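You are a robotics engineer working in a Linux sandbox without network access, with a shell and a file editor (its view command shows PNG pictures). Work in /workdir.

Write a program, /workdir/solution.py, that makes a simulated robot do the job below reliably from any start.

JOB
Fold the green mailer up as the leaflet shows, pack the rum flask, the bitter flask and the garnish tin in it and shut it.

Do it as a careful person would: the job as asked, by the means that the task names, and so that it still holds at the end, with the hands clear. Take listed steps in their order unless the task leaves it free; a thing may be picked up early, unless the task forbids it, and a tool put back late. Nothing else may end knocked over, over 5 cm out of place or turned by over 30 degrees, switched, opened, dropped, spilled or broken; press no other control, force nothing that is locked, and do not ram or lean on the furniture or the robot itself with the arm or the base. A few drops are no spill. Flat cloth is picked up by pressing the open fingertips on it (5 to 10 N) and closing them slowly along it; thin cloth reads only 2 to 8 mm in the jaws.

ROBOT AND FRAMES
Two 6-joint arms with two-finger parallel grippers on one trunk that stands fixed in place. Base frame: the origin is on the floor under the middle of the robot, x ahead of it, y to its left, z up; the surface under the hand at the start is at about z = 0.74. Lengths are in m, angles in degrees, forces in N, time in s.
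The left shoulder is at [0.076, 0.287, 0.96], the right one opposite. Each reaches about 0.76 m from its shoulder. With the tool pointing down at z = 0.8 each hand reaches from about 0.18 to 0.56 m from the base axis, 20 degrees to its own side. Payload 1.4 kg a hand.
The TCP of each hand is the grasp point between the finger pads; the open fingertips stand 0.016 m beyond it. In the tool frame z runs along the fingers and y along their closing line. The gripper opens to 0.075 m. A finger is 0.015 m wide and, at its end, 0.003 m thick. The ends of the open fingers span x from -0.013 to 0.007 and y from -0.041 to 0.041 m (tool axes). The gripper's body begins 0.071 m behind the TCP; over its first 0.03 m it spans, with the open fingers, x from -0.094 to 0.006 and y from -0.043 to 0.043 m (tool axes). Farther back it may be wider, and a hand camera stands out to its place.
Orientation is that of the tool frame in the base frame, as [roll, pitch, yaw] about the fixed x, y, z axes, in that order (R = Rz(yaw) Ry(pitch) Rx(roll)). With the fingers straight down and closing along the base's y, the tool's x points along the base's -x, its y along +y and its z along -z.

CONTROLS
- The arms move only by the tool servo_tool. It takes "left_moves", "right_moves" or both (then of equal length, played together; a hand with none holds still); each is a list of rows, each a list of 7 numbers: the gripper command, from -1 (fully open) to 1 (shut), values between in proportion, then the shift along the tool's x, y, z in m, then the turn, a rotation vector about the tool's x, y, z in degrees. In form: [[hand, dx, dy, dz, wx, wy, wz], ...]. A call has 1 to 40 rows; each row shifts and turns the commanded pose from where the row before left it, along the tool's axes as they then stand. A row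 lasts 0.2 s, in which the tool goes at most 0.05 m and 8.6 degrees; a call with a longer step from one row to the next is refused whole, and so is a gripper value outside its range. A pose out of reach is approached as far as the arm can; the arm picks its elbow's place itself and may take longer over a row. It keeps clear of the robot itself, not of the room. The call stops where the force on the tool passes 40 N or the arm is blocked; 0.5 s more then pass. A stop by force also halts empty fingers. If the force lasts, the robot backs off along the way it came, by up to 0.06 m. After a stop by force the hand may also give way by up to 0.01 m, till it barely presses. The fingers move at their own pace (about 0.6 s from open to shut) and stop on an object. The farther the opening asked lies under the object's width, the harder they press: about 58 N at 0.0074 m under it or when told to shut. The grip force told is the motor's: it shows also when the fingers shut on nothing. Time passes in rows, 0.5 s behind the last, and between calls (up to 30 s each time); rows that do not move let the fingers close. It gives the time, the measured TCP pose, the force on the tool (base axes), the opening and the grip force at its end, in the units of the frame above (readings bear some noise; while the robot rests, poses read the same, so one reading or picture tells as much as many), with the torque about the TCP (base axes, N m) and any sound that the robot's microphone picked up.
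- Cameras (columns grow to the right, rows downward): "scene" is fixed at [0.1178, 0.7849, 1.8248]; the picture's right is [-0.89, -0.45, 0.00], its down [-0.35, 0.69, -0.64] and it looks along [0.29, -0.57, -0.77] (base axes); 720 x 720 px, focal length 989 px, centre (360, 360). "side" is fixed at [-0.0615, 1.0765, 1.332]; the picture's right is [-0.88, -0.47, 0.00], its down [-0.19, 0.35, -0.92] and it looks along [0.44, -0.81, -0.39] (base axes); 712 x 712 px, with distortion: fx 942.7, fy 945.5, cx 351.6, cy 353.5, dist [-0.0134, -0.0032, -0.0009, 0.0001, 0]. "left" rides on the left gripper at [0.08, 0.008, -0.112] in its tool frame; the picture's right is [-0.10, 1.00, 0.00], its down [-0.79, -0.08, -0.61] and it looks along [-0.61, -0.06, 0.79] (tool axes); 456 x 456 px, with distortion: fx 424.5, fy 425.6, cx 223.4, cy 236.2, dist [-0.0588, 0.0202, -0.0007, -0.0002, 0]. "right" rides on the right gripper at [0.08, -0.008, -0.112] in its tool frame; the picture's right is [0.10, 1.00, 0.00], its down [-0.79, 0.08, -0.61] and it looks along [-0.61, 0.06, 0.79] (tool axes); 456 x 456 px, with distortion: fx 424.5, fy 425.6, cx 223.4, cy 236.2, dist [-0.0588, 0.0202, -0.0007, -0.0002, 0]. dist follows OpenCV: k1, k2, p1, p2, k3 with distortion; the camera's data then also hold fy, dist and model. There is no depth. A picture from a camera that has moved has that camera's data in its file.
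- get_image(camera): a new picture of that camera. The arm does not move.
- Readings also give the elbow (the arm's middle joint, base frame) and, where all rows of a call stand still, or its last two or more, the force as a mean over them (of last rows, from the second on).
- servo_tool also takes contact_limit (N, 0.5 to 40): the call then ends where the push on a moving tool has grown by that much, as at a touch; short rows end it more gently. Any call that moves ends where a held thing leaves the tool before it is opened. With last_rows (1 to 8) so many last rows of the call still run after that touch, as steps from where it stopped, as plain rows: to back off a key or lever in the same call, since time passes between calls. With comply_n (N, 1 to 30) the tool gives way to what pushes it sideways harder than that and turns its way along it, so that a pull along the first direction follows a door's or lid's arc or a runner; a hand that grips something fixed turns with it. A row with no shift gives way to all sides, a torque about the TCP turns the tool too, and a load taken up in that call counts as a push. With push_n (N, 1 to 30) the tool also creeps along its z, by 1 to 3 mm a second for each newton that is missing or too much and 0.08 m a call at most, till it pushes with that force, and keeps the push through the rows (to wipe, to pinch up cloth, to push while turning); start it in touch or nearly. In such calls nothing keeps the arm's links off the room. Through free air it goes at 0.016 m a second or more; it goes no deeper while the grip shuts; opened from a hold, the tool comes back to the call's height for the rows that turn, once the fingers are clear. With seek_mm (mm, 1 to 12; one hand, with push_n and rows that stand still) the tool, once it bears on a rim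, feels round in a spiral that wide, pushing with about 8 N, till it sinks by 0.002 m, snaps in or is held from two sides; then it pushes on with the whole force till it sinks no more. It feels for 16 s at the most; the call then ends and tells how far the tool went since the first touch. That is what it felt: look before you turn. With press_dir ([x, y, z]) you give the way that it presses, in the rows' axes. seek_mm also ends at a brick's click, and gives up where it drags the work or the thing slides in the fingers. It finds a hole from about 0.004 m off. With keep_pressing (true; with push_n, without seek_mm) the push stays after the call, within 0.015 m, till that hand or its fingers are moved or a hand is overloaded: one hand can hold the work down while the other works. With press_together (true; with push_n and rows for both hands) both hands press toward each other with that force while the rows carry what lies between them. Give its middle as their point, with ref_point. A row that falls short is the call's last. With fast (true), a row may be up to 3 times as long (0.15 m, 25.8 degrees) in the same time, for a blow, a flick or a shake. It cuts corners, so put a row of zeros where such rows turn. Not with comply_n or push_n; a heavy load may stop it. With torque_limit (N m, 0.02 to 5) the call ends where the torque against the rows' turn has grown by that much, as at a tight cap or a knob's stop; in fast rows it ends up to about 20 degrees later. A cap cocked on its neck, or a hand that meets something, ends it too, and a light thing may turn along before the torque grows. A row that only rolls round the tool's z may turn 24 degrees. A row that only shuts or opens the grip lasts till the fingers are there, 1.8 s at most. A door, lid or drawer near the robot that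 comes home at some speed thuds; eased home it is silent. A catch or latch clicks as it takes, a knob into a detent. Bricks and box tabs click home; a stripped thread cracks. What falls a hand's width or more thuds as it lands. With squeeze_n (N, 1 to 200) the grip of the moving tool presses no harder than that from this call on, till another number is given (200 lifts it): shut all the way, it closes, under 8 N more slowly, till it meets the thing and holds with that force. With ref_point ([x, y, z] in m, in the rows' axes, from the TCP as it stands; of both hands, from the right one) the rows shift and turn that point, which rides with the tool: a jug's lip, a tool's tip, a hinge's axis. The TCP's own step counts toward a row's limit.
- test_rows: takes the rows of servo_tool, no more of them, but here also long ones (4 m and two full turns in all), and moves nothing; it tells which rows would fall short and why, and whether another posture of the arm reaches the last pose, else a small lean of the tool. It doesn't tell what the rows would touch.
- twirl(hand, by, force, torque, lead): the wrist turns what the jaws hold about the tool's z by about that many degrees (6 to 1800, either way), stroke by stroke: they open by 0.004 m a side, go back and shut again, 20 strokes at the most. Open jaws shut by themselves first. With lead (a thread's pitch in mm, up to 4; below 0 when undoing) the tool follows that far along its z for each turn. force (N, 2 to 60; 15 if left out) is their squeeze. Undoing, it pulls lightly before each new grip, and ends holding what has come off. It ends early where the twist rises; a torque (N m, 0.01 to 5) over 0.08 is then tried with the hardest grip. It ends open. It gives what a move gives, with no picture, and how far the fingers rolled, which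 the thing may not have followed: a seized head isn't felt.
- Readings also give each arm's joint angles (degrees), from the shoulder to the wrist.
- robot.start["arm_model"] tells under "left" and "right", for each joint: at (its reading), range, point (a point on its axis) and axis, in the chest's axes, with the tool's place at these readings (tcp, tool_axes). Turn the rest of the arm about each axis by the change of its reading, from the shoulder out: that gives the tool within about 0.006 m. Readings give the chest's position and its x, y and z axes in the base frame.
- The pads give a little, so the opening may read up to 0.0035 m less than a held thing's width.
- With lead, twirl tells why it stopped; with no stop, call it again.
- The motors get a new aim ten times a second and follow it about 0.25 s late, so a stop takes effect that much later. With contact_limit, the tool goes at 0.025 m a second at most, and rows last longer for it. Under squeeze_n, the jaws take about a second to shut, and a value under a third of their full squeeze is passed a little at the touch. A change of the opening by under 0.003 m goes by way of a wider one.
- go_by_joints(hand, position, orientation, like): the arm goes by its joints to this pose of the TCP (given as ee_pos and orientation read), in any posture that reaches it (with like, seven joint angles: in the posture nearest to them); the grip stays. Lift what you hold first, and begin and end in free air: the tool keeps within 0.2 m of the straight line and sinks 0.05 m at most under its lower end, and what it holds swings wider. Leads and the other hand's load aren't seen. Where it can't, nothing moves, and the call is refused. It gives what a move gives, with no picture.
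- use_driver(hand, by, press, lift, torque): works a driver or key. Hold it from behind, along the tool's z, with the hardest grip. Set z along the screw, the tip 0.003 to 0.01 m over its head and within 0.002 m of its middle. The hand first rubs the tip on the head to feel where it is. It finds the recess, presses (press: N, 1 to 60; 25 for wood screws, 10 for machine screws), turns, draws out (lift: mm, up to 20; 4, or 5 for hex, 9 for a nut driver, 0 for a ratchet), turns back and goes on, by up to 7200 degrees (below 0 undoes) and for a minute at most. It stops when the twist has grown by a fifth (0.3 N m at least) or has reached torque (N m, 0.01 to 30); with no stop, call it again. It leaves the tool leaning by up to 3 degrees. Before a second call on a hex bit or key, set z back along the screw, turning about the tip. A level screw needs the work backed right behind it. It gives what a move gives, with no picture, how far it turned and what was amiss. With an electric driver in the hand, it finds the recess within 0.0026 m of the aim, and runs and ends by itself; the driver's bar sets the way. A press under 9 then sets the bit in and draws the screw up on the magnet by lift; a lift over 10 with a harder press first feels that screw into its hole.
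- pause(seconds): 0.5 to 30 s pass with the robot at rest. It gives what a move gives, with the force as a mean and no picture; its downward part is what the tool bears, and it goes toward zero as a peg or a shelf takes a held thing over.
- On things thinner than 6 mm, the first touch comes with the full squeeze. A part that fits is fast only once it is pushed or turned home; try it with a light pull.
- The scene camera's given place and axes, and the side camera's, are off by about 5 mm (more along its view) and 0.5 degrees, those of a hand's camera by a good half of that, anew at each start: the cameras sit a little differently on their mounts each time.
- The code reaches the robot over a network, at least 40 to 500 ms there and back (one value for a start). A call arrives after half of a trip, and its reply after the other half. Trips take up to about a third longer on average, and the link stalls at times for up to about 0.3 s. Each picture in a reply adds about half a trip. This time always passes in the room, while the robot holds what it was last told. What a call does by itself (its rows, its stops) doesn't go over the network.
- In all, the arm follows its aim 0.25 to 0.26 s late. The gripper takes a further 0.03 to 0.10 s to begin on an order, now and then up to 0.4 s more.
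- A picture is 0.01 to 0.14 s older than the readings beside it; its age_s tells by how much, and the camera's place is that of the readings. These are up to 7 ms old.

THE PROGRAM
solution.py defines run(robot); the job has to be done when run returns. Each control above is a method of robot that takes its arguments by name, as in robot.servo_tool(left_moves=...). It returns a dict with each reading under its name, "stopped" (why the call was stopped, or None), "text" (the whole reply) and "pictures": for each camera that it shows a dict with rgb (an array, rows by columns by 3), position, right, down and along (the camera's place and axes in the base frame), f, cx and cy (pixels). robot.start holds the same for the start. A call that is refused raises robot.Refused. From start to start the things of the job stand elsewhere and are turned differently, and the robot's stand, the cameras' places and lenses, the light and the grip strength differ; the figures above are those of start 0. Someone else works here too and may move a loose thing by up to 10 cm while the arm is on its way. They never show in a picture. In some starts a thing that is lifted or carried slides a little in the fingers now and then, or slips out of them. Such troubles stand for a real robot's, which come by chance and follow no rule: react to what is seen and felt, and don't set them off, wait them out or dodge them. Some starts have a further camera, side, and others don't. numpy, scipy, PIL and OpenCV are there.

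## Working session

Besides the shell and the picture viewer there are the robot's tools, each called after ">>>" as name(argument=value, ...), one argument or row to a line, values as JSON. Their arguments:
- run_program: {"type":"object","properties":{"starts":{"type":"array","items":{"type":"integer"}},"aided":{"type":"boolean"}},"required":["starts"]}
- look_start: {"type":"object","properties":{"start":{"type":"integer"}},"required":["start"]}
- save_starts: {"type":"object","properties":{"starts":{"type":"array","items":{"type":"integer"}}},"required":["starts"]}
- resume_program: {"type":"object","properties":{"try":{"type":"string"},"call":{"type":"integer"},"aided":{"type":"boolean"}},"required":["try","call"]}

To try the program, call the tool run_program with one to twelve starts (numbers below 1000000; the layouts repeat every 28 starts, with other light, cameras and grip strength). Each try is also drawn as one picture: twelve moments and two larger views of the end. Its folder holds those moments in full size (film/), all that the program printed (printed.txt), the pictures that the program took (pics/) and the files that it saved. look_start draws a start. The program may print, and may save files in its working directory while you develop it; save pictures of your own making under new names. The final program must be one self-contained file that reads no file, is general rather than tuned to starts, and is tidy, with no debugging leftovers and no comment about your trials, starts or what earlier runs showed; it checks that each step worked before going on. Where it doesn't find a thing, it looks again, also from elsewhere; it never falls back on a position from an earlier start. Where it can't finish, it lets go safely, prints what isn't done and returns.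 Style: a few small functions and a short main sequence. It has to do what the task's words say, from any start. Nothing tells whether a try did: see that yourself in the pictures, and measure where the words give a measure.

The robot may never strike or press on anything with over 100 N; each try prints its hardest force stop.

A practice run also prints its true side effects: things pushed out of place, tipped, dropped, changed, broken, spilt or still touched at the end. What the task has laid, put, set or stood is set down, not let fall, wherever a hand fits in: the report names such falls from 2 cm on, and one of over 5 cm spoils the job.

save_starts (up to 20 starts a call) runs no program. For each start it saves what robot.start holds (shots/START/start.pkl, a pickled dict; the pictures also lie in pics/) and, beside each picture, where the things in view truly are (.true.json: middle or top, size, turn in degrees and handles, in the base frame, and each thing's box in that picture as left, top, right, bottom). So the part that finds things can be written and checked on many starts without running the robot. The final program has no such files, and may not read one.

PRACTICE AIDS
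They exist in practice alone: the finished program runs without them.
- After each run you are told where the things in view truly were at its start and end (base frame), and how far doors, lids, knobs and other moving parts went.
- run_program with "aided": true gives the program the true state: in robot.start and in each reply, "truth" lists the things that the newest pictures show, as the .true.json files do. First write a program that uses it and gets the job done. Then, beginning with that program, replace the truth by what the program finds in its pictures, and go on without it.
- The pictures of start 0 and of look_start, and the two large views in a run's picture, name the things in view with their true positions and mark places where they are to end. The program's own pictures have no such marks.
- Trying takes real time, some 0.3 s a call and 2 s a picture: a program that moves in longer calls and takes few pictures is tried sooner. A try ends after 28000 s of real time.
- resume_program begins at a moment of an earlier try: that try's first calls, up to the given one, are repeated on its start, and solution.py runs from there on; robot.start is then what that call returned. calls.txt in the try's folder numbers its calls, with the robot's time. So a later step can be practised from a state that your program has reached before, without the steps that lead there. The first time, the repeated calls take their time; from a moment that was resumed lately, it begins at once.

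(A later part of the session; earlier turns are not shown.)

```bash
cd /workdir; cat dev/aid.py dev/model.py dev/vision.py dev/build.py dev/head.txt
```

```text
from eyes import *
import eyes,goods,pickle,os,glob,sys
import warnings;warnings.simplefilter('ignore')
np.set_printoptions(suppress=True,linewidth=200)
NAMES={'front':'front wall','back':'back wall','lid':'lid','flap':'tuck flap'}
for s in('left ','right '): NAMES.update({s+'front ear':s+'front ear',s+'back ear':s+'back ear',s+'wing':s+'lid wing',s+'outer':s+'outer wall',s+'top':s+'wall top',s+'inner':s+'inner wall'})
def dry(r): return type(r).__name__=='Dry'
def things(truth): return {t['name']:t for t in truth or []}
def true_folds(truth):
    t=things(truth); return {k:t['green mailer '+v]['now'] for k,v in NAMES.items() if 'green mailer '+v in t}
def true_box(truth,full=False):
    t=things(truth);f=true_folds(truth);F=panel_frames(f);P=[];Q=[];
    if len([n for n in f if PANELS[n][0]=='base'])+('green mailer' in t)<2: return None
    if 'green mailer' in t: P.append([0,0,1.4]);Q.append(t['green mailer']['centre'])
    for n in f:
        par,pt,out,poly=PANELS[n];p=par
        while p!='base' and p in f: p=PANELS[p][0]
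        if p!='base': continue
        poly=np.array(poly);P.append(apply(F[n],[*(poly.min(0)+poly.max(0))/2,0]));Q.append(t['green mailer '+NAMES[n]]['centre'])
    full=full and len(P)>3 and np.linalg.svd(P-np.mean(P,0))[1][1]>25
    P=np.array(P)/1000;Q=np.array(Q);p,q=P-P.mean(0),Q-Q.mean(0)
    if full:
        R=Rotation.align_vectors(q,p)[0].as_matrix();return frame(Q.mean(0)-R@P.mean(0),R)
    R=rot(Z,np.degrees(np.arctan2((p[:,0]*q[:,1]-p[:,1]*q[:,0]).sum(),(p[:,:2]*q[:,:2]).sum())))
    return frame([*(Q.mean(0)-R@P.mean(0))[:2],TABLE],R)
def short(n): return n.replace('left ','l').replace('right ','r').replace(' ear','E').replace('front','fr').replace('back','bk')
def nums(v,k=0): return ' '.join(('%.*f'%(k,x)).replace('-0','0') if round(x,k)==0 else '%.*f'%(k,x) for x in v)
def truth_of(A): return getattr(A.robot,'truth',None)
def log(*a):
    with open('log.txt','a') as g: print(*a,file=g)
def where():
    f,o=sys._getframe(),[]
    while f:
        if os.path.basename(f.f_code.co_filename) in('hold.py','fold.py','pack.py','solution.py','exp.py','main.py') and f.f_code.co_name not in('run','persist','confirm','<lambda>','go'): o.append('%s:%d'%(f.f_code.co_name,f.f_lineno))
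        f=f.f_back
    return '' if not o else '<'.join(o[:2]) if o[0].split(':')[0] in('hover','pin','unpin','reach_behind_lid') else o[0]
def states(f):
    out=[]
    with open(f,'rb') as g:
        try:
            while True: out.append(pickle.load(g))
        except EOFError: return out
def recall(run,call,start='*'):
    return [v for v in states(glob.glob('/workdir/runs/%03d_start%s/state.pkl'%(run,start))[0]) if v['calls']<=call][-1]|{'calls':call}
class Logged:
    def __init__(s,robot): s.r=robot;s.start=robot.start;s.Refused=robot.Refused;s.truth=robot.start.get('truth');s.told={};s.fresh={}
    def __getattr__(s,n):
        def f(**k):
            A=s.A
            with open('state.pkl','ab') as g: pickle.dump({k:v for k,v in A.__dict__.items() if k not in('robot','last','lens','seen')}|{'truth':s.truth,'next':n,'where':where(),'last':{k:v for k,v in A.last.items() if k not in('pictures','truth')}},g)
            r=getattr(s.r,n)(**k);A.calls+=1
            if n!='get_image': s.fresh={}
            s.fresh.update(things(r.get('truth')));s.truth=list(s.fresh.values())
            if n=='servo_tool' and hasattr(A,'W'): A.last=r;s.rep([h for h in SIDE if h+'_moves' in k],r)
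            return r
        return f
    def rep(s,hands,r):
        A=s.A;B=A.B;T=true_box(s.truth,True);o=['#%d'%A.calls,where()]
        for h in hands: o.append('%s[%s]e[%s]F[%s]w%.1f'%(h[0],nums(A.tip(h,B)),nums(A.tip(h,B)-apply(inv(B)@A.spot[h].pose,TIP)*1000),nums(B[:3,:3].T@r[h+'_wrist_force']),A.width(h)))
        for n,v in true_folds(s.truth).items():
            if abs(v-s.told.get(n,0))>1.5: s.told[n]=v;o.append('%s=%.0f'%(short(n),v))
        if T is not None:
            D=gap(B,A.W@T)
            if abs(D[3:]).max()>2.5 or abs(D[:3]).max()>1.5: o.append('box[%s|%s]'%(nums(D[3:]),nums(D[:3])))
        o+=[l[:170].upper() for l in r['text'].split('\n') if 'heard' in l or 'short by' in l]+[r['stopped'] or '']
        log(*o)
def watch(A,fix):
    plain=Bench.look
    def look(A,*loose):
        want=dict(A.folds);plain(A,*loose);tr=truth_of(A);T=true_box(tr);f=true_folds(tr);S=A.seen
        o=['  look',where(),'v%d n%d sh%.2f'%(len(S.poses),S.count,S.share)]
        if T is not None:
            D=gap(A.W@T,A.B)[[3,4,2]];o.append('err[%s]'%nums(D,1))
            if fix and(abs(D)>(4,4,2)).any(): A.B=A.W@T;o.append('FIXB')
        for n in want:
            if n in loose or n in('back','lid') and want['back']>15 or abs(f.get(n,want[n])-want[n])>4:
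                o.append('%s%s:%.0f>%.0f(%.0f)/%s'%('' if n in loose or n in('back','lid') else '!',short(n),want[n],S.folds[n],S.spread.get(n,0),'%.0f'%f[n] if n in f else '?'))
                if fix and n in f and abs(f[n]-A.folds[n])>6: A.folds[n]=f[n];o.append('FIX')
        log(*o)
    Bench.look=look
def setup(robot,resume=None,fix=False):
    if dry(robot): return robot.arms()
    L=Logged(robot);A=Bench.__new__(Bench);eyes.print=goods.print=log
    if resume:
        t=robot.start.get('clock') or robot.start['taken'];p=robot.start['left_ee_pos']
        st=min((v|{'file':f} for f in glob.glob('/workdir/runs/%03d_start*/state.pkl'%resume) for v in states(f)[::-1]),key=lambda v:abs(v['last']['clock']-t)*.0001+norm(np.subtract(v['last']['left_ee_pos'],p))+norm(np.subtract(v['last']['right_ee_pos'],robot.start['right_ee_pos'])))
        ff=st.pop('file');A.__dict__.update(st);A.robot=L;A.last=robot.start;log('resume at',st['calls'],st['where'])
        import viz;P=viz.start(0)['pictures'];A.lens={h:make_view(P[h],A.mount[h],hand_parts(np.eye(4),75),None) for h in SIDE};L.A=A
        P=viz.start(int(ff[ff.index('start')+5:].split('/')[0])%28)['pictures'];A.lens['scene']=make_view(P['scene'],A.scene,[],None)
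    else:
        A.__init__(L);A.calls=0;L.A=A;calibrate(A);T=true_box(truth_of(A));A.W=np.eye(4) if T is None else A.B@inv(T);log('world',gap(np.eye(4),A.W).round(1),A.last['clock'])
        A.jaws('left',75,0)
    watch(A,fix);return A

def drive(robot,resume=None,fix=False,stop=99,stage=None,before=None,skip=()):
    import main,pack,hold
    main.print=lambda *a:(print(*a),log(*a))
    A=setup(robot,resume,fix)
    if not resume: A.stage=1
    if stage is not None: A.stage=stage
    if before: before(A)
    try:
        while A.stage<min(stop,len(main.JOBS)):
            if A.stage in skip: A.stage+=1;continue
            A.last=A.robot.pause(seconds=.5);log('== stage',A.stage,main.JOBS[A.stage][0],'call',A.calls,'t %.0f'%A.last['clock'])
            main.persist(A,*main.JOBS[A.stage]);A.stage+=1
    except Trouble as e: main.print('TROUBLE',A.stage,e)
    A.last=A.robot.pause(seconds=.5);log('== end',A.stage,'call',A.calls);return A

def layout(robot):
    import viz
    t=things(robot.start.get('truth'));p=np.array(robot.start['right_ee_pos'])
    return min(range(28),key=lambda i:sum(norm(np.subtract(v['centre'],t[n]['centre'])) if n in t else .01 for n,v in viz.truth(i).items() if n in('green mailer',*GOODS)))
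import numpy as np
from kin import *
TABLE, CARD = 0.74, 2.8


def make_panels():
    """name: (parent, point on the crease, outward direction, outline), in mm on the flat blank."""
    both = lambda half: half + [(-x, y) for x, y in half[::-1]]
    panels = {"base": (None, None, None, both([(98.2, -56.5), (98.2, 56.5)])),
              "front": ("base", (0, -56.5), -Y, both([(3, -109), (8, -112), (11, -119.4), (95, -119.4), (95, -56.5)])),
              "back": ("base", (0, 56.5), Y, both([(95, 56.5), (95, 119.5)])),
              "lid": ("back", (0, 119.5), Y, both([(87.2, 119.5), (87.2, 229.2)])),
              "flap": ("lid", (0, 229.2), Y,
                       both([(82.6, 229.2), (82.6, 265), (80, 274), (76.5, 279.4), (70.5, 283.6), (62, 285.8)]))}
    ear = [(95, 59.3), (147.8, 62.5), (147.8, 101.8), (123, 115.7), (95, 117.3)]
    wing = [(87.2, 122), (100.5, 125.1), (110.5, 130.9), (120.5, 139.6), (130.5, 151.6), (141.4, 168.5),
            (141.4, 203.8), (87.2, 222.8)]
    strip = lambda a, b, c, d: [(a, -c), (b, -d), (b, d), (a, c)]
    for s, side in ((-1, "left "), (1, "right ")):
        for name, parent, x, outline in (("front ear", "front", 95, [(a, -b) for a, b in ear]),
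                                         ("back ear", "back", 95, ear), ("wing", "lid", 87.2, wing),
                                         ("outer", "base", 98.2, strip(98.2, 161.3, 57.7, 57.7)),
                                         ("top", side + "outer", 161.3, strip(161.3, 168, 53.9, 53.9)),
                                         ("inner", side + "top", 168, strip(168, 229.6, 53.8, 50.8))):
            panels[side + name] = (parent, (s * x, 0), s * X, [(s * a, b) for a, b in outline])
    return panels


PANELS = make_panels()


def panel_frames(folds):
    """For each panel, the motion (mm) from its place on the flat blank to its place at these fold angles."""
    frames = {"base": frame((0, 0, CARD / 2))}
    for name, (parent, point, out, _) in PANELS.items():
        if parent:
            R, p = rot(np.cross(out, Z), folds.get(name, 0.0)), np.array([*point, 0])
            frames[name] = frames[parent] @ frame(p - R @ p, R)
    return frames
from scipy.optimize import least_squares
from core import *

View = namedtuple("View", "rgb green clear K pose noise")


def dense(outline, spacing=4.0):
    corners = np.c_[outline, np.zeros(len(outline))]
    return np.vstack([np.linspace(a, b, 1 + int(np.linalg.norm(b - a) / spacing), endpoint=False)
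                      for a, b in zip(corners, np.roll(corners, -1, 0))])


RIMS = {name: dense(panel[3]) for name, panel in PANELS.items()}
CUTS = np.cumsum([len(rim) for rim in RIMS.values()])[:-1]


def camera_pose(picture):
    return frame(picture["position"], axes(picture["along"], picture["right"]))


def project(K, pose, points):
    p = (points - pose[:3, 3]) @ pose[:3, :3]
    return np.clip(p[:, :2] / np.maximum(p[:, 2:], 0.01) @ K[:2, :2] + K[:2, 2], -8000, 8000)


def masked(view, parts):
    """The view with whatever these convex parts of the robot hide masked out."""
    mask = np.ones_like(view.clear)
    for part in parts:
        if ((part - view.pose[:3, 3]) @ view.pose[:3, 2]).min() > 0.02:
            cv2.fillConvexPoly(mask, cv2.convexHull(project(view.K, view.pose, part).astype(np.int32)), 0)
    return view._replace(clear=view.clear * cv2.erode(mask, np.ones((7, 7), np.uint8)))


def make_view(picture, pose, parts, noise):
    """An undistorted picture, with how green each pixel is and where no part of the robot hides the table."""
    K = np.array([[picture["f"], 0, picture["cx"] - 0.5], [0, picture.get("fy") or picture["f"], picture["cy"] - 0.5], Z])
    dist = np.zeros(5) if picture.get("dist") is None else np.array(picture["dist"], float)
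    rgb = cv2.undistort(np.ascontiguousarray(picture["rgb"], np.uint8), K, dist)
    clear = cv2.undistort(np.full(rgb.shape[:2], 255, np.uint8), K, dist) // 255
    clear = cv2.erode(clear, np.ones((7, 7), np.uint8), borderValue=0)
    colour = np.log(cv2.GaussianBlur(rgb.astype(np.float32), (0, 0), 0.7) + 6)
    return masked(View(rgb, np.clip((colour[..., 1] - colour[..., 0] - 0.08) / 0.14, 0, 1), clear, K, pose, noise), parts)


def rims(B, folds):
    """Points along all panels' outlines, and each one's offset to a face of its panel."""
    frames = panel_frames(folds)
    points = np.vstack([apply(frames[name], rim) for name, rim in RIMS.items()])
    faces = np.vstack([np.tile(frames[name][:3, 2] * CARD / 2, (len(rim), 1)) for name, rim in RIMS.items()])
    return apply(B, points / 1000), faces @ B[:3, :3].T / 1000


def drawn(shape, pixels):
    mask = np.zeros(shape, np.uint8)
    for outline in np.split(pixels, CUTS):
        cv2.fillPoly(mask, [np.round(outline * 8).astype(np.int32)], 1, shift=3)
    return mask.astype(np.float32)


def cover(views, B, folds):
    """The area (cm2, as the cameras face it) of green within the mailer's silhouette, less that of anything else."""
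    points = rims(B, folds)[0]
    return sum((drawn(v.green.shape, project(v.K, v.pose, points)) * (2 * v.green - 1) * v.clear).sum()
               * (100 * norm(v.pose[:3, 3] - B[:3, 3]) / v.K[0, 0]) ** 2 for v in views)


def edge_gaps(view, pixels, reach):
    """The outline points on the mailer's silhouette, their outward normals, and how far out the green really ends."""
    tangent = np.vstack([np.roll(p, -1, 0) - np.roll(p, 1, 0) for p in np.split(pixels, CUTS)])
    normal = tangent[:, ::-1] * (1, -1) / (np.linalg.norm(tangent, axis=1, keepdims=True) + 1e-9)
    mask = drawn(view.green.shape, pixels)

    def sample(image, steps):
        spots = (pixels[:, None] + normal[:, None] * steps[:, None]).astype(np.float32)
        return cv2.remap(image, spots, None, cv2.INTER_LINEAR)
    outward = sample(cv2.morphologyEx(mask, cv2.MORPH_CLOSE, np.ones((7, 7))), np.array([-2.0, 2.0])) @ (1, -1)
    steps = np.arange(-reach, reach + 1.0)
    clear = sample(view.clear.astype(np.float32), steps) > 0.99
    used = np.flatnonzero((abs(outward) > 0.9) & clear[:, reach - 3:reach + 4].all(1))
    gaps = (sample(view.green - mask, steps) * clear).sum(1) + 0.5
    return used, (normal * np.sign(outward)[:, None])[used], gaps[used]


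def in_sight(view, outline):
    """How many points of the mailer's silhouette the view shows."""
    return len(edge_gaps(view, project(view.K, view.pose, outline), 3)[0])


Fit = namedtuple("Fit", "B folds poses spread share count information")


def fit(views, B, folds, slack, reaches):
    """Moves the mailer, its folds and the cameras till its silhouette lies on the green's edge in all views.

    slack is how far off each may be: {"place": mm, "yaw": degrees, fold: degrees}."""
    names = [name for name in slack if name in PANELS]
    n = 3 + len(names)
    prior = np.r_[[slack["place"]] * 2, slack["yaw"], [slack[name] for name in names],
                  np.ravel([[v.noise[0]] * 3 + [v.noise[1]] * 3 + [0.5] for v in views])]
    mailer = lambda x: (B @ nudge(np.array([0, 0, x[2], x[0], x[1], 0])),
                        {**folds, **{name: folds[name] + d for name, d in zip(names, x[3:])}})

    def pixels(view, shape, y):
        (points, faces), pose = shape, view.pose @ nudge(y)
        near = np.sign(((view.pose[:3, 3] - points) * faces).sum(1, keepdims=True))
        return project(view.K, pose, points + near * faces)
    x = np.zeros(len(prior))
    for reach in reaches:
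        shape, shapes = rims(*mailer(x)), [rims(*mailer(x + d)) for d in np.eye(len(x))[:n] * 0.01]
        information, pull, errors = np.diag(prior ** -2.0), -x / prior ** 2, []
        for i, view in enumerate(views):
            own = np.arange(7) + n + 7 * i
            now = pixels(view, shape, x[own])
            used, normal, gaps = edge_gaps(view, now, reach)
            moved = [pixels(view, s, x[own]) for s in shapes] + [pixels(view, shape, x[own] + d) for d in np.eye(7)[:6] * 0.01]
            J = np.zeros((len(used), len(x)))
            J[:, np.r_[:n, own]] = np.array([((p - now)[used] * normal).sum(1) * 100 for p in moved] + [np.ones(len(used))]).T
            error = gaps - x[own[6]]
            weight = 1 / (1 + (3 * error / reach) ** 2) ** (2 if reach < 6 else 1) / max(4.0, reach)
            information, pull = information + J.T * weight @ J, pull + J.T * weight @ error
            errors += list(abs(error))
        x = x + np.linalg.solve(information, pull)
    spread = dict(zip(["x", "y", "yaw"] + names, np.sqrt(np.diag(np.linalg.inv(information)))))
    poses = [view.pose @ nudge(y) for view, y in zip(views, x[n:].reshape(-1, 7))]
    return Fit(*mailer(x), poses, spread, np.mean(np.array(errors + [9]) < 1.5), len(errors), information[n:n + 6, n:n + 6])


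def top_view(view, image, centre, half, cell):
    """The image laid out on the level plane through centre: rows run along y, columns along x, `half` cells each way."""
    x, y = np.meshgrid(*[np.arange(-half, half + 1) * cell] * 2)
    pixels = project(view.K, view.pose, centre + np.c_[x.ravel(), y.ravel(), np.zeros(x.size)])
    return cv2.remap(image, pixels.reshape(*x.shape, 2).astype(np.float32), None, cv2.INTER_LINEAR)


def search(view, B, folds, turn, half=130, cell=0.005):
    """Where on the table, within `turn` degrees of B, the mailer's silhouette covers the green best."""
    seen = top_view(view, (2 * view.green - 1) * view.clear, B[:3, 3], half, cell)
    eye, found = view.pose[:3, 3], []
    for yaw in np.arange(-turn, turn + 1, 4):
        turned = B @ frame(R=rot(Z, yaw))
        rays = rims(turned, folds)[0] - eye
        shadow = eye + rays * (TABLE - eye[2]) / rays[:, 2:]
        score = cv2.filter2D(seen, -1, drawn((161, 161), (shadow - B[:3, 3])[:, :2] / cell + 80), borderType=cv2.BORDER_CONSTANT)
        _, best, _, spot = cv2.minMaxLoc(score)
        found.append((best, frame([*(np.array(spot) - half) * cell, 0]) @ turned))
    return max(found, key=lambda f: f[0])[1]
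"""Joins the modules into one self-contained solution.py: build.py [target]."""
import re,sys,ast,collections
HEAD=open('/workdir/dev/head.txt').read()
TITLES={'kin':'Kinematics','model':'The mailer','core':'Moving the arms','vision':'Seeing the mailer','goods':'Seeing the goods','eyes':'Looking and calibrating','hold':'Holding the mailer','fold':'Folding','pack':'Packing','main':'The job'}
out=HEAD
for m,title in TITLES.items():
    lines=[l for l in open('/workdir/dev/%s.py'%m).read().split('\n') if not re.match(r'(import|from) ',l) and not l.endswith('#D')]
    out+='\n\n# %s\n\n'%title+'\n'.join(lines).strip('\n')+'\n'
names=collections.Counter()
for n in ast.parse(out).body:
    if isinstance(n,(ast.FunctionDef,ast.ClassDef)): names[n.name]+=1
    if isinstance(n,ast.Assign): names.update(t.id for x in n.targets for t in ast.walk(x) if isinstance(t,ast.Name))
assert max(names.values())==1,names.most_common(3)
words=collections.Counter(re.findall(r'\w+',out));print('unused',[n for n in names if words[n]==1 and n!='run'],len(out.split('\n')),'lines')
open(sys.argv[1] if len(sys.argv)>1 else '/workdir/solution.py','w').write(out)
"""Folds the green mailer, packs the two flasks and the tin in it and shuts it.

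Poses are 4x4 frames in metres. Points on the mailer are in millimetres in its own frame: the origin is under the
middle of its base, x runs to its right and y toward its lid. Angles are in degrees.
"""
import re
from collections import namedtuple
from contextlib import suppress
from itertools import product

import cv2
import numpy as np
from numpy.linalg import inv, norm
from scipy.optimize import least_squares
from scipy.spatial.transform import Rotation
```

```bash
cd /workdir; ls runs | tail -15; for s in 5 6 1 8; do echo "=== $s"; awk '/== stage 5/,/== stage 6/' runs/067_start$s/log.txt | cut -c1-220 | head -32; done
```

```text
064_start5
064_start6
064_start8
065_start0
066_start1
067_start0
067_start1
067_start13
067_start18
067_start19
067_start2
067_start23
067_start5
067_start6
067_start8
=== 5
== stage 5 stand the back wall up call 205 t 399
#206 pinch:98 l[-34 -86 75]e[1 1 1]F[-4 2 0]w51.8 
  look pinch:99 v3 n464 sh0.82 err[1.0 2.3 0.4] fr:45>47(1)/48 bk:57>56(2)/58 lid:2>3(2)/1
#210 pinch:102 l[-35 -86 51]e[0 0 1]F[1 0 1]w49.7 
#211 pinch:103 l[-35 -86 21]e[0 0 1]F[-1 -1 1]w49.7 
#212 pinch:104 l[-34 -86 21]e[1 0 1]F[1 -1 0]w30.5 
#213 pinch:106 l[-34 -77 24]e[1 5 -4]F[-6 3 2]w18.4 fr=62 box[-1 -3 0|0 0 0] stopped in row 7 (left hand): the held thing left the tool; the commanded pose is now the measured one
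#216 pinch:106 l[-34 -76 24]e[1 5 -4]F[0 0 2]w19.5 fr=60 bk=54 
#217 pinch:108 l[-34 -57 34]e[1 1 -4]F[2 -3 -1]w2.2 fr=85 box[-2 -1 3|-3 0 0] 
#218 pinch:114 l[-33 -57 27]e[2 0 -7]F[-2 1 0]w2.2 fr=87 
#219 pinch:114 l[-34 -57 26]e[1 1 -1]F[1 0 14]w2.2 
#220 pinch:117 l[-34 -58 28]e[1 0 0]F[3 0 4]w2.2 
  look pinch:118 v3 n446 sh0.93 err[1.6 1.4 0.2] bk:56>53(1)/53 lid:3>-1(2)/-0
#224 bring:169 l[-33 -52 30]e[2 6 2]F[0 0 2]w2.2 fr=84 box[-1 6 1|-1 0 1] 
#225 release:128 l[-33 -81 14]e[0 1 1]F[0 -1 1]w59.4 fr=50 bk=50 box[-1 8 0|0 0 0] 
#226 release:129 l[-35 -82 78]e[-1 0 0]F[0 0 -2]w59.4 box[-1 8 0|0 0 0] 
  look release:131 v3 n570 sh0.90 err[0.2 0.8 0.0] fr:48>50(1)/50 bk:53>51(2)/50 lid:-1>-2(2)/-0
#230 overbend_back:96 l[-347 -277 184]e[0 0 0]F[0 0 -1]w75.0 
  look overbend_back:97 v3 n836 sh0.90 err[0.5 1.8 0.0] fr:50>50(1)/50 bk:51>50(1)/? lid:-2>0(2)/? flap:-1>-7(4)/?
#234 overbend_back:98 l[-170 10 61]e[0 0 1]F[2 -3 1]w0.0 
#235 pin:195<overbend_back:99 l[-156 10 15]e[-1 0 1]F[0 1 1]w0.0 
#236 pin:196<overbend_back:99 l[-156 11 4]e[-1 1 4]F[0 -2 5]w0.0 
#237 pin:197<overbend_back:99 l[-158 10 1]e[-3 0 -2]F[-4 4 20]w0.0 
#238 reach_behind_lid:86<overbend_back:100 r[203 150 98]e[0 0 1]F[1 -7 2]w0.1 
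#239 reach_behind_lid:87<overbend_back:100 r[100 154 85]e[0 0 2]F[-1 1 -2]w0.1 
#240 overbend_back:101 r[100 94 122]e[0 0 0]F[4 -9 1]w0.1 bk=76 rwing=2 
#241 overbend_back:102 r[78 4 54]e[6 -5 2]F[3 4 2]w0.1 bk=131 ltop=2 box[-7 -11 0|-2 0 -2] 
#242 overbend_back:103 r[91 12 1]e[19 17 -33]F[-1 6 10]w0.1 bk=93 box[-6 -33 0|-1 0 -10] 
#244 overbend_back:106 r[72 85 66]e[0 0 1]F[-1 1 1]w0.1 bk=66 lid=-15 box[-6 -40 0|0 0 -12] 
#245 overbend_back:107 r[182 90 75]e[0 -1 -1]F[-2 8 -3]w0.1 fr=46 box[-6 -40 0|0 0 -12] 
#246 unpin:201<overbend_back:108 l[-155 7 5]e[0 -3 2]F[-1 0 0]w0.0 box[-5 -39 0|0 0 -12] 
#247 unpin:202<overbend_back:108 l[-155 10 46]e[0 0 -1]F[1 -2 -1]w0.0 box[-6 -39 0|0 0 -12] 
=== 6
== stage 5 stand the back wall up call 287 t 482
#288 pinch:98 l[-34 -86 77]e[1 0 1]F[-5 2 0]w49.6 
  look pinch:99 v3 n547 sh0.80 err[0.9 2.0 0.0] fr:48>48(2)/50 bk:56>55(2)/57 lid:2>4(2)/1
#292 pinch:102 l[-34 -87 53]e[1 -1 2]F[-2 0 2]w49.6 
#293 pinch:103 l[-35 -87 23]e[0 -1 1]F[-2 1 1]w49.6 
#294 pinch:104 l[-34 -87 22]e[1 -1 0]F[0 1 0]w28.6 
#295 pinch:106 l[-34 -76 24]e[1 6 -3]F[4 -2 1]w18.3 fr=62 box[-1 -3 0|0 0 0] stopped in row 6 (left hand): the held thing left the tool; the commanded pose is now the measured one
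#298 pinch:106 l[-35 -77 24]e[0 5 -3]F[-1 1 1]w19.8 fr=60 bk=55 
#299 pinch:108 l[-35 -69 30]e[0 -11 -8]F[-1 0 2]w10.2 fr=76 box[-2 -7 2|-2 0 0] stopped in row 5 (left hand): the held thing left the tool; the commanded pose is now the measured one
#302 pinch:108 l[-34 -57 34]e[1 2 -4]F[3 -1 0]w2.1 fr=84 bk=50 box[-1 -2 5|-5 0 0] 
#303 pinch:114 l[-34 -57 28]e[1 1 -6]F[-2 1 2]w2.1 box[-1 0 2|-2 0 1] 
#304 pinch:114 l[-34 -57 23]e[1 1 -5]F[-1 1 6]w2.1 fr=87 
#305 pinch:114 l[-34 -56 22]e[1 1 -1]F[3 -1 12]w2.1 
#306 pinch:117 l[-35 -57 24]e[0 0 0]F[2 0 2]w2.1 
  look pinch:118 v3 n450 sh0.94 err[0.9 1.4 0.0] bk:55>50(1)/50 lid:4>-1(1)/-0
#310 bring:169 l[-34 -53 25]e[1 5 2]F[0 0 2]w2.1 fr=85 box[3 4 1|-1 0 1] 
#311 release:128 l[-34 -80 9]e[0 1 1]F[0 0 1]w62.4 fr=50 box[3 4 0|0 0 0] 
#312 release:129 l[-34 -81 72]e[0 0 -1]F[0 1 0]w62.4 box[3 4 0|0 0 0] 
  look release:131 v3 n537 sh0.96 err[0.1 0.6 0.0] fr:48>51(1)/50 bk:50>49(1)/49 lid:-1>-0(1)/-0
#316 overbend_back:96 l[-322 -210 184]e[1 0 0]F[3 0 -2]w74.9 
  look overbend_back:97 v3 n872 sh0.96 err[0.3 1.6 0.0] fr:51>50(0)/50 bk:49>49(1)/? lid:-0>-1(1)/? flap:-2>-1(2)/?
#320 overbend_back:98 l[-170 10 60]e[0 0 0]F[3 -6 1]w0.0 
#321 pin:195<overbend_back:99 l[-156 10 15]e[-1 0 1]F[0 0 1]w0.0 
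#322 pin:196<overbend_back:99 l[-156 10 5]e[-1 0 5]F[-2 -1 9]w0.0 
#323 pin:197<overbend_back:99 l[-158 10 2]e[-3 0 -1]F[-3 4 22]w0.0 
#324 reach_behind_lid:86<overbend_back:100 r[203 152 95]e[1 1 0]F[2 -5 1]w0.1 
#325 reach_behind_lid:87<overbend_back:100 r[100 155 81]e[0 0 1]F[5 -7 1]w0.1 
#326 overbend_back:101 r[100 94 122]e[0 1 0]F[3 -10 2]w0.1 bk=75 rwing=2 
#327 overbend_back:102 r[86 8 61]e[14 -1 9]F[19 9 11]w0.1 lbkE=-5 louter=3 ltop=2 rbkE=-2 rwing=8 router=-2 box[-4 -3 0|0 0 0] 
#328 overbend_back:103 r[95 -15 44]e[23 -10 10]F[2 -3 6]w0.1 louter=-0 rbkE=-0 rwing=2 router=0 box[-11 -11 0|0 0 -2] stopped in row 14 (right hand): the force on the tool passed its limit at 40 N (the readings are from 
While trying to stand the back wall up: stopped in row 14 (right hand): the force on the tool passed its limit at 40 N (the readings are from after the stop); the commanded pose is now the measured one.
#331 get_clear:20 l[-157 8 12]e[3 2 5]F[-4 2 5]w18.7 lbkE=-9 louter=-2 box[-11 -13 0|0 0 -3] 
=== 1
== stage 5 stand the back wall up call 221 t 487
#222 pinch:98 l[-34 -88 74]e[1 -1 0]F[-4 3 0]w50.7 
  look pinch:99 v3 n442 sh0.85 err[1.3 2.1 0.3] fr:46>44(2)/47 bk:58>58(2)/58 lid:2>2(2)/1
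#226 pinch:102 l[-34 -88 49]e[1 -1 1]F[-1 -1 1]w52.6 
#227 pinch:103 l[-33 -88 19]e[2 -1 1]F[-1 0 1]w52.6 
#228 pinch:104 l[-33 -88 18]e[2 -1 0]F[0 0 0]w32.7 
#229 pinch:106 l[-33 -79 22]e[2 4 -5]F[2 -2 1]w20.5 fr=62 bk=57 box[-2 -3 0|0 0 0] 
#230 pinch:108 l[-34 -57 33]e[1 2 -5]F[2 -2 0]w2.0 fr=85 bk=53 box[-3 1 3|-4 0 0] 
#231 pinch:114 l[-34 -56 25]e[1 2 -8]F[-2 2 2]w2.1 fr=87 box[-2 3 0|0 0 1] 
#232 pinch:114 l[-34 -56 23]e[1 1 -2]F[4 -1 15]w2.1 box[-2 3 0|0 0 1] 
#233 pinch:117 l[-34 -57 24]e[1 1 0]F[0 1 5]w2.1 box[-2 3 0|0 0 1] 
  look pinch:118 v3 n423 sh0.94 err[2.7 0.0 0.1] bk:58>53(1)/53 lid:2>-0(2)/0
#237 bring:169 l[-35 -54 25]e[0 5 0]F[0 0 6]w2.1 box[-4 5 0|0 0 1] 
#238 release:128 l[-35 -79 9]e[0 1 1]F[-1 -1 2]w62.8 fr=49 bk=51 box[-4 10 0|0 0 0] 
#239 release:129 l[-35 -81 74]e[-1 -1 1]F[0 2 -2]w62.8 box[-4 10 0|0 0 0] 
  look release:131 v3 n558 sh0.95 err[-0.3 -0.7 0.1] fr:48>50(1)/49 bk:53>51(2)/51 lid:-0>-0(2)/-0
#243 overbend_back:96 l[-320 -344 183]e[1 1 -1]F[-1 1 -1]w74.9 
  look overbend_back:97 v3 n821 sh0.95 err[-0.4 2.4 -0.2] fr:50>50(1)/? bk:51>50(1)/? lid:-0>1(2)/? flap:-1>-7(4)/?
#247 overbend_back:98 l[-168 10 63]e[2 0 3]F[4 -6 2]w0.0 box[1 -3 0|0 0 0] 
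#248 pin:195<overbend_back:99 l[-154 11 16]e[1 1 2]F[0 0 2]w0.0 box[1 -3 0|0 0 0] 
#249 pin:196<overbend_back:99 l[-154 11 4]e[1 1 4]F[-3 2 6]w0.0 box[1 -3 0|0 0 0] 
#250 pin:197<overbend_back:99 l[-157 11 0]e[-2 1 -2]F[-4 5 19]w0.0 box[1 -3 0|0 0 0] 
#251 reach_behind_lid:86<overbend_back:100 r[202 147 98]e[0 -3 0]F[3 -11 1]w0.0 box[1 -3 0|0 0 0] 
#252 reach_behind_lid:87<overbend_back:100 r[101 154 82]e[1 1 -1]F[-2 5 -1]w0.0 bk=54 rwing=2 
#253 overbend_back:101 r[101 95 122]e[1 1 0]F[0 -1 2]w0.0 bk=76 box[1 -3 0|0 0 0] 
#254 overbend_back:102 r[69 16 54]e[-3 7 2]F[5 -4 1]w0.0 bk=130 box[0 -3 0|0 0 0] 
#255 overbend_back:103 r[68 2 29]e[-4 7 -5]F[-1 -1 20]w0.0 bk=148 lbkE=-25 rbkE=-25 box[0 -4 0|-1 0 0] 
#257 overbend_back:106 r[72 85 66]e[0 0 0]F[0 -1 2]w0.0 bk=95 lbkE=-34 rbkE=-32 box[1 -4 0|0 0 0] 
#258 overbend_back:107 r[184 90 72]e[2 0 -3]F[0 -3 0]w0.0 rbkE=-30 box[1 -3 0|0 0 0] 
#259 unpin:201<overbend_back:108 l[-154 11 5]e[1 1 2]F[-2 3 3]w0.0 box[1 -3 0|0 0 0] 
#260 unpin:202<overbend_back:108 l[-153 11 47]e[2 1 0]F[-1 0 -2]w0.0 box[1 -3 0|0 0 0] 
#261 overbend_back:109 l[-316 -348 184]e[3 1 -1]F[3 1 -1]w74.7 box[0 -3 0|0 0 0] 
=== 8
== stage 5 stand the back wall up call 182 t 357
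#183 pinch:98 l[-36 -87 78]e[-1 0 2]F[-1 -1 0]w50.7 
  look pinch:99 v3 n511 sh0.82 err[1.3 1.7 0.2] fr:47>46(1)/47 bk:57>57(1)/57 lid:1>-0(2)/1
#187 pinch:102 l[-37 -88 53]e[-2 -1 4]F[-1 0 2]w51.0 
#188 pinch:103 l[-37 -88 22]e[-2 -1 3]F[0 -1 3]w51.0 
#189 pinch:104 l[-37 -88 22]e[-2 -1 3]F[0 0 2]w32.2 
#190 pinch:106 l[-36 -78 25]e[-1 3 -3]F[2 -1 0]w19.2 fr=61 
#191 pinch:108 l[-36 -57 36]e[-1 1 -3]F[2 -2 1]w2.7 fr=85 bk=52 box[-2 -1 3|-4 0 0] 
#192 pinch:114 l[-36 -57 31]e[-1 1 -4]F[-3 1 1]w2.7 
#193 pinch:114 l[-35 -56 28]e[0 1 -3]F[2 -1 6]w2.7 fr=87 
#194 pinch:114 l[-36 -56 27]e[-1 1 0]F[1 -1 10]w2.7 
#195 pinch:117 l[-35 -57 30]e[0 1 2]F[-3 2 2]w2.7 
  look pinch:118 v3 n464 sh0.93 err[2.5 0.3 0.4] bk:57>51(1)/52 lid:-0>-0(2)/-0
#199 bring:169 l[-36 -56 33]e[1 3 3]F[-1 0 2]w2.7 fr=83 box[-2 2 2|-3 0 1] 
#200 release:128 l[-36 -84 19]e[0 0 3]F[1 0 1]w55.9 fr=49 box[-1 4 0|0 0 0] 
#201 release:129 l[-37 -84 83]e[-1 -1 2]F[-1 1 -2]w55.9 box[-1 4 0|0 0 0] 
  look release:131 v3 n531 sh0.85 err[-0.1 0.6 0.1] fr:48>50(1)/49 bk:51>52(1)/51 lid:-0>-2(2)/-0
#205 overbend_back:96 l[-357 -343 185]e[0 -1 1]F[-4 -1 1]w74.9 
  look overbend_back:97 v3 n750 sh0.85 err[1.1 2.6 0.1] fr:50>50(1)/? bk:52>51(1)/? lid:-2>-0(2)/? flap:0>-2(3)/?
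#209 overbend_back:98 l[-170 10 63]e[0 0 3]F[3 -5 1]w0.0 box[-1 -3 -1|0 0 0] 
#210 pin:195<overbend_back:99 l[-155 9 17]e[0 -1 3]F[0 -1 1]w0.0 box[-1 -3 -1|0 0 0] 
#211 pin:196<overbend_back:99 l[-155 10 5]e[0 0 5]F[-2 2 5]w0.0 box[-1 -3 -1|0 0 0] 
#212 pin:197<overbend_back:99 l[-157 10 2]e[-2 0 -1]F[-3 6 18]w0.0 box[-1 -3 0|0 0 0] 
#213 reach_behind_lid:86<overbend_back:100 r[204 149 99]e[1 0 1]F[2 -6 2]w0.0 box[-1 -3 0|0 0 0] 
#214 reach_behind_lid:87<overbend_back:100 r[100 153 85]e[0 0 2]F[5 -9 2]w0.0 box[-1 -3 0|0 0 0] 
#215 overbend_back:101 r[101 95 124]e[1 2 2]F[0 0 0]w0.0 bk=75 rwing=2 box[-1 -3 0|0 0 0] 
#216 overbend_back:102 r[70 16 55]e[-2 7 3]F[-3 6 1]w0.0 bk=130 ltop=2 rwing=-1 box[-1 -3 0|0 0 0] 
#217 overbend_back:103 r[70 -1 32]e[-2 4 -2]F[1 -1 21]w0.0 bk=148 lbkE=-26 rbkE=-26 box[-1 -3 0|0 0 0] 
#219 overbend_back:106 r[73 85 67]e[1 0 2]F[4 -8 3]w0.0 bk=94 lbkE=-32 rbkE=-30 box[-1 -3 0|0 0 0] 
#220 overbend_back:107 r[183 91 75]e[1 0 -1]F[0 -3 0]w0.0 box[-1 -3 0|0 0 0] 
#221 unpin:201<overbend_back:108 l[-154 10 6]e[1 0 3]F[-2 4 0]w0.0 box[0 -3 0|0 0 0] 
#222 unpin:202<overbend_back:108 l[-154 9 48]e[1 -1 1]F[-1 2 -2]w0.0 box[0 -3 0|0 0 0] 
```

```bash
cd /workdir; cat dev/dry.py dev/srch.py dev/des3.py; sed -n 1,114p dev/kin.py | grep -n "^def \|^[A-Z]" 
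```

```text
"""Kinematic stand-in: python3 dev/dry.py starts... ; reports the least slack per source line."""
import sys;sys.path[:0]=['/workdir/dev','/workdir']
from srch import *
import shape,viz,eyes,hold,fold,pack as packm,main,aid
from main import *
def cloud_of(name,I): w=GOODS[name].width/2000;return apply(middle(name,I),box((-w,w),(-.044,.044),(0,.02),.005))
class Dry:
    class Refused(Exception): pass
    def __init__(s,start=26,full=True,lim=3):
        st=viz.start(start);t=viz.truth(start);m=t['green mailer'];s.B0=frame([*m['centre'][:2],.74],rot(Z,m['yaw']));s.lim=lim
        s.items={n:frame((*t[n]['centre'][:2],.75),rot(Z,t[n]['yaw']))@frame(-Y*GOODS[n].cap/2000) for n in GOODS if n in t}
        s.T={h:frame(st[h+'_ee_pos'],Rotation.from_euler('xyz',st[h+'_orientation'],degrees=True).as_matrix()) for h in SIDE};s.w={'left':75,'right':75}
        s.t,s.worst,s.n,s.full,s.out,s.held=0,{},0,full,{},0;s.start=s.reply()|{'pictures':st['pictures']}
    def reply(s):
        r={'stopped':None,'text':'click','clock':s.t}
        for h in SIDE: r.update({h+'_ee_pos':s.T[h][:3,3],h+'_orientation':Rotation.from_matrix(s.T[h][:3,:3]).as_euler('xyz',degrees=True),h+'_gripper_width':max(s.w[h],2.5,s.held*(h=='right'))/1000,h+'_finger_force':0,h+'_joint angles':None,h+'_wrist_force':np.zeros(3)})
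        return r
    def low(s,k,v): s.worst[k]=min(s.worst.get(k,1e9),v)
    def go_by_joints(s,**k): return s.reply()
    def pause(s,seconds): s.t+=seconds;return s.reply()
    def servo_tool(s,left_moves=None,right_moves=None,**o):
        M={h:m for h,m in(('left',left_moves),('right',right_moves)) if m};n=len(list(M.values())[0]);s.t+=n*.2+.6;s.n+=1;s.worst={}
        f=sys._getframe();travel=False
        while f: travel|=f.f_code.co_name=='travel';f=f.f_back
        W=aid.where();full=s.full==2 or s.full and(travel or W.split(':')[0] in('pinch','release','stow','stand_back','reach_behind_lid','slide'))
        Bi=np.linalg.inv(s.A.B);F=panel_frames(s.A.folds);trees={k:cKDTree(apply(F[k],PP[k]),balanced_tree=False,compact_nodes=False) for k in PANELS} if full else {}
        G=[cloud_of(k,I) for k,I in s.items.items() if k not in s.A.packed];G=cKDTree(np.vstack(G)) if G and W.split(':')[0] not in('fetch','pull') and not s.held else None
        for i in range(n):
            for h,m in M.items():
                r=m[i];s.T[h]=s.T[h]@frame(r[1:4],Rotation.from_rotvec(r[4:],degrees=True).as_matrix());s.w[h]=(1-r[0])*37.5
                assert norm(r[1:4])<=.05 and norm(r[4:])<=8.6
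                s.low(h[0]+'joint',margin(h,s.T[h])+2.6)
            if i%2==0 or i==n-1:
                C={h:cloud(h,s.A.from_aim(h,s.T[h]),s.w[h]) for h in SIDE};P={h:np.vstack(list(C[h].values())) for h in SIDE}
                s.low('hands',cKDTree(P['left'],balanced_tree=False,compact_nodes=False).query(P['right'],distance_upper_bound=.05)[0].min()*1000-15)
                for h in M:
                    s.low(h[0]+'trunk',trunk(np.vstack([apply(s.T[h],shape.BODY[h]),links(h,joints(h,s.T[h]))[:330]]))-20)
                    b=apply(Bi,np.vstack([v for k,v in C[h].items() if k not in('tip','fing') or travel]))*1000;s.low(h[0]+'table',b[:,2].min()-3)
                    if G: s.low(h[0]+'goods',G.query(P[h],distance_upper_bound=.03)[0].min()*1000-8)
                    s.low(h[0]+'far',(.69-P[h][:,0].max())*1000 if h=='left' else 99)
                    for k,t in trees.items(): s.low(h[0]+'/'+aid.short(k),t.query(b,distance_upper_bound=20)[0].min()-4)
        s.low('ease',5-s.ease);s.ease=0
        bad=' '.join('%s:%.0f'%kv for kv in s.worst.items() if kv[1]<s.lim)
        if bad: s.out.setdefault(W+('T' if travel else ''),[]).append(bad)
        return s.reply()
def dry_run(start,full=True,first=0,last=99,jitter=None,lim=3,talk=False):
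    R=Dry(start,full,lim);A=R.A=Bench(R);A.B=R.B0;to=A.to_aim;notes=[]
    def to2(h,T,load=None):
        U=to(h,T);R.ease=max(getattr(R,'ease',0),norm(gap(T,A.from_aim(h,U))[:3]));return U
    A.to_aim=to2
    A.look=lambda *a:None
    def loc(A,names): A.goods={n:R.items[n] for n in names if n in R.items};A.packed+=[n for n in names if n not in R.items and len(names)<3]
    packm.locate=loc
    def closely(A,name): R.held=GOODS[name].width-1;return A.goods[name]
    packm.look_closely=closely
    def stow2(A,name): stow(A,name);R.held=0
    def pull2(A,name):
        pull(A,name);I=middle(name,R.items[name]);d=(apply(A.spot['right'].pose,TIP)-I[:3,3])*(1,1,0);u=I[:3,0]*np.sign(I[:3,0]@(I[:3,3]-SHOULDER));d=u*(d@u-(GOODS[name].width/2+10)/1000);R.items[name]=frame(d)@R.items[name];notes.append('pull %s %.0f'%(name[0],norm(d)*1000))
    def pinch2(A,h,f): notes.append('%s%d/%d/%d'%(h.hand[0],h.x,h.side,h.camera)) if abs(h.x)<40 else 0;pinch(A,h,f)
    def let2(A):
        if not A.hold: return
        release(A)
        if jitter is not None and any(np.allclose(A.B,G) for G in(BACK_PLACE,LAST_PLACE,side_place(A,1),side_place(A,-1))): A.B=A.B@nudge(np.array([0,0,jitter[2],jitter[0],jitter[1],0.]))
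    packm.stow,packm.pull,hold.pinch,hold.release=stow2,pull2,pinch2,let2
    park(A,'right');park(A,'left');R.out={};loc(A,GOODS)
    try:
        for job in JOBS[2:last]:
            if job[1] is packm.pack: A.packed+=[n for n in GOODS if n not in R.items]
            ok=job[1](A,*job[2:])
            if not ok: notes.append('NOT OK '+job[0])
    except Trouble as e: notes.append('TROUBLE %s %s'%(job[0],e))
    return R,notes
if __name__=='__main__':
    seen=set()
    for s in map(int,sys.argv[1:]):
        R,notes=dry_run(s);print('==',s,R.n,'calls %.0f s'%R.t,*notes)
        for k,v in R.out.items():
            if (k,str(v)) not in seen: print('  ',k,' | '.join(v))
            seen.add((k,str(v)))
from chk import *
from core import *
import itertools
def box_at(x,y,yaw=-90): return frame((x,y,TABLE),rot(Z,yaw))
def _pts(poly,s=2.5):
    poly=np.array(poly,float);lo,hi=poly.min(0),poly.max(0)
    g=np.stack(np.meshgrid(np.arange(lo[0],hi[0],s),np.arange(lo[1],hi[1],s)),-1).reshape(-1,2);g=np.c_[g,0*g[:,0]]
    e=np.vstack([a+(b-a)*np.linspace(0,1,int(np.linalg.norm(b-a)/1.5)+2)[:,None] for a,b in zip(poly,np.roll(poly,-1,0))])
    return np.vstack([g[pdist(g,poly)<-1.39],np.c_[e,0*e[:,0]]])
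PP={n:_pts(p[3]) for n,p in PANELS.items()}
def tree(folds,names):
    F=panel_frames(folds);return cKDTree(np.vstack([apply(F[n],PP[n]) for n in names]),balanced_tree=False,compact_nodes=False)
def rate(h,Bs,tip,ang,w,finger,trees,others,touch,items=False):
    """least slack (mm / deg) of one pose, with its name"""
    out=[]
    for B in Bs:
        T=hand_at(B,tip,ang,w,finger).pose;m=margin(h,T);out.append((m,'joint'))
        if m<0: return (m-60,'joint')
        L=links(h,joints(h,T));out.append((trunk(np.vstack([apply(T,BODY[h]),L[:330]])),'trunk'))
    T=hand_at(np.eye(4),tip,ang,w,finger).pose;f=fingers(w/1000);d=16-f[:,2]*1000
    f=apply(T,f)*1000;b=apply(T,BODY[h])*1000;L=apply(np.linalg.inv(B),L)*1000;allp=np.vstack([b,L])
    out.append((allp[:,2].min()-5,'table'));out.append(((f[:,2]+12-d*.25)[d>8].min(),'ftable'))
    if items: 
        k=allp[:,0]>items
        if k.any(): out.append((allp[k,2].min()-32,'items'))
    if min(out)[0]<0: return (min(out)[0]-30,min(out)[1])
    out.append((trees[0].query(allp,distance_upper_bound=30)[0].min()-4,'body'))
    if trees[1] is not None: out.append((trees[1].query(f,distance_upper_bound=30)[0].min()*1.5,'finger'))
    for Fi,poly,sg in trees[2]:
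        p=apply(Fi,f);k=(pdist(p*[1,1,0],poly)<-1.39)&(d>touch)
        if k.any(): out.append(((-sg*p[k,2]-1.4)[:].min()*2+8,'touch'))
    if others is not None: out.append((others.query(np.vstack([allp,f]),distance_upper_bound=50)[0].min()-12,'hand'))
    return min(out)
def prep(h,Bs,wp,other):
    names=list(PANELS);t=wp.get('on',[]);fo=wp['folds']
    trees=[tree(fo,names),tree(fo,[n for n in names if n not in t and n not in wp.get('skip',[])]),[(np.linalg.inv(panel_frames(fo)[n]),PANELS[n][3],wp.get('sign',1)) for n in t]]
    o=wp.get('other',other)
    if o is not None:
        B=Bs[-1];o=cKDTree(apply(np.linalg.inv(B),np.vstack(list(cloud(OTHER[h],hand_at(B,*o).pose,o[2] if len(o)>2 else 0).values())))*1000)
    return trees,o
def check(h,Bs,wps,angs,other=None,touch=8,items=False):
    for wp,a in zip(wps,angs):
        trees,o=prep(h,Bs,wp,other);r=rate(h,Bs,wp['tip'],a,wp.get('w',0),wp.get('finger'),trees,o,touch,items)
        print('  ',np.round(wp['tip']),a,'%.0f %s'%r,[joints(h,hand_at(B,wp['tip'],a,wp.get('w',0),wp.get('finger')).pose).round().astype(int).tolist() if r[1]=='joint' and r[0]>-149 else '' for B in Bs])
def search(h,Bs,wps,rights,backs,cams,other=None,touch=8,items=False,cap=14,smooth=.02):
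    G=np.array(list(itertools.product(rights,backs,cams)),float);Rq=Rotation.from_matrix([attitude(*g) for g in G]).as_quat()
    D=np.degrees(2*np.arccos(np.clip(abs(Rq@Rq.T),0,1)));C=smooth*D+(D/30)**2*smooth*30;cost=None;back=[]
    for wp in wps:
        trees,o=prep(h,Bs,wp,other)
        s=np.array([rate(h,Bs,wp['tip'],g,wp.get('w',0),wp.get('finger'),trees,o,touch,items)[0] for g in G])
        c=(np.maximum(cap-s,0)/5)**2
        if cost is None: cost=c
        else: M=cost[:,None]+C;back.append(M.argmin(0));cost=M.min(0)+c
    k=[cost.argmin()]
    for b in back[::-1]: k.append(b[k[-1]])
    angs=[tuple(int(v) for v in G[i]) for i in k[::-1]];check(h,Bs,wps,angs,other,touch,items);return angs
import sys;sys.path[:0]=['/workdir/dev','/workdir']
from srch import *
from fold import *
def Bs(s): return [box_at(.41,.24),box_at(.41,.30)] if s>0 else [box_at(.41,.16)]
def other(s): 
    return (on_panel('front',{'front':88},-45*s,33-119.4),(-30*s,-2,-90*s-90),0)
def wps(s,As,ys,x=137):
    n=NAME[s]+'back ear';o=[]
    for a,y in zip(As,ys):
        f={'front':88,'back':88,'left back ear':-30,n:a}
        if s<0: f|={'right back ear':90,'right front ear':90,'right outer':90,'right top':90,'right inner':90}
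        o.append(dict(folds=f,tip=on_panel(n,f,s*x,y,4),on=[n]))
    return o
if __name__=='__main__':
  As=(0,20,40,60,75,90,105,120,135,150,165,178)
  for s in(1,-1):
    check(HAND[s],Bs(s),wps(s,As,[70.5]*12),[tuple(np.round(mirrored(s,between(EARS['back'],a)))) for a in As],other(s))
6:SIDE = {"left": 1.0, "right": -1.0}
7:LOW = np.array([-148, -88, 2, -88, 2, -118.0])
8:HIGH = np.array([173, 118, 175, 88, 178, 118.0])
11:def unit(v):
16:def rot(axis, deg):
20:def frame(p=(0, 0, 0), R=None):
28:def apply(T, P):
32:def axes(z, x):
38:def nudge(x):
43:def turn_of(R):
47:X, Y, Z = np.eye(3)
50:def joints(hand, T):
74:def margin(hand, T):
80:def chain(hand, q):
92:def forward(hand, q):
96:def jacobian(hand, q, point):
106:def flex(hand, q):
111:def gap(A, B):
```

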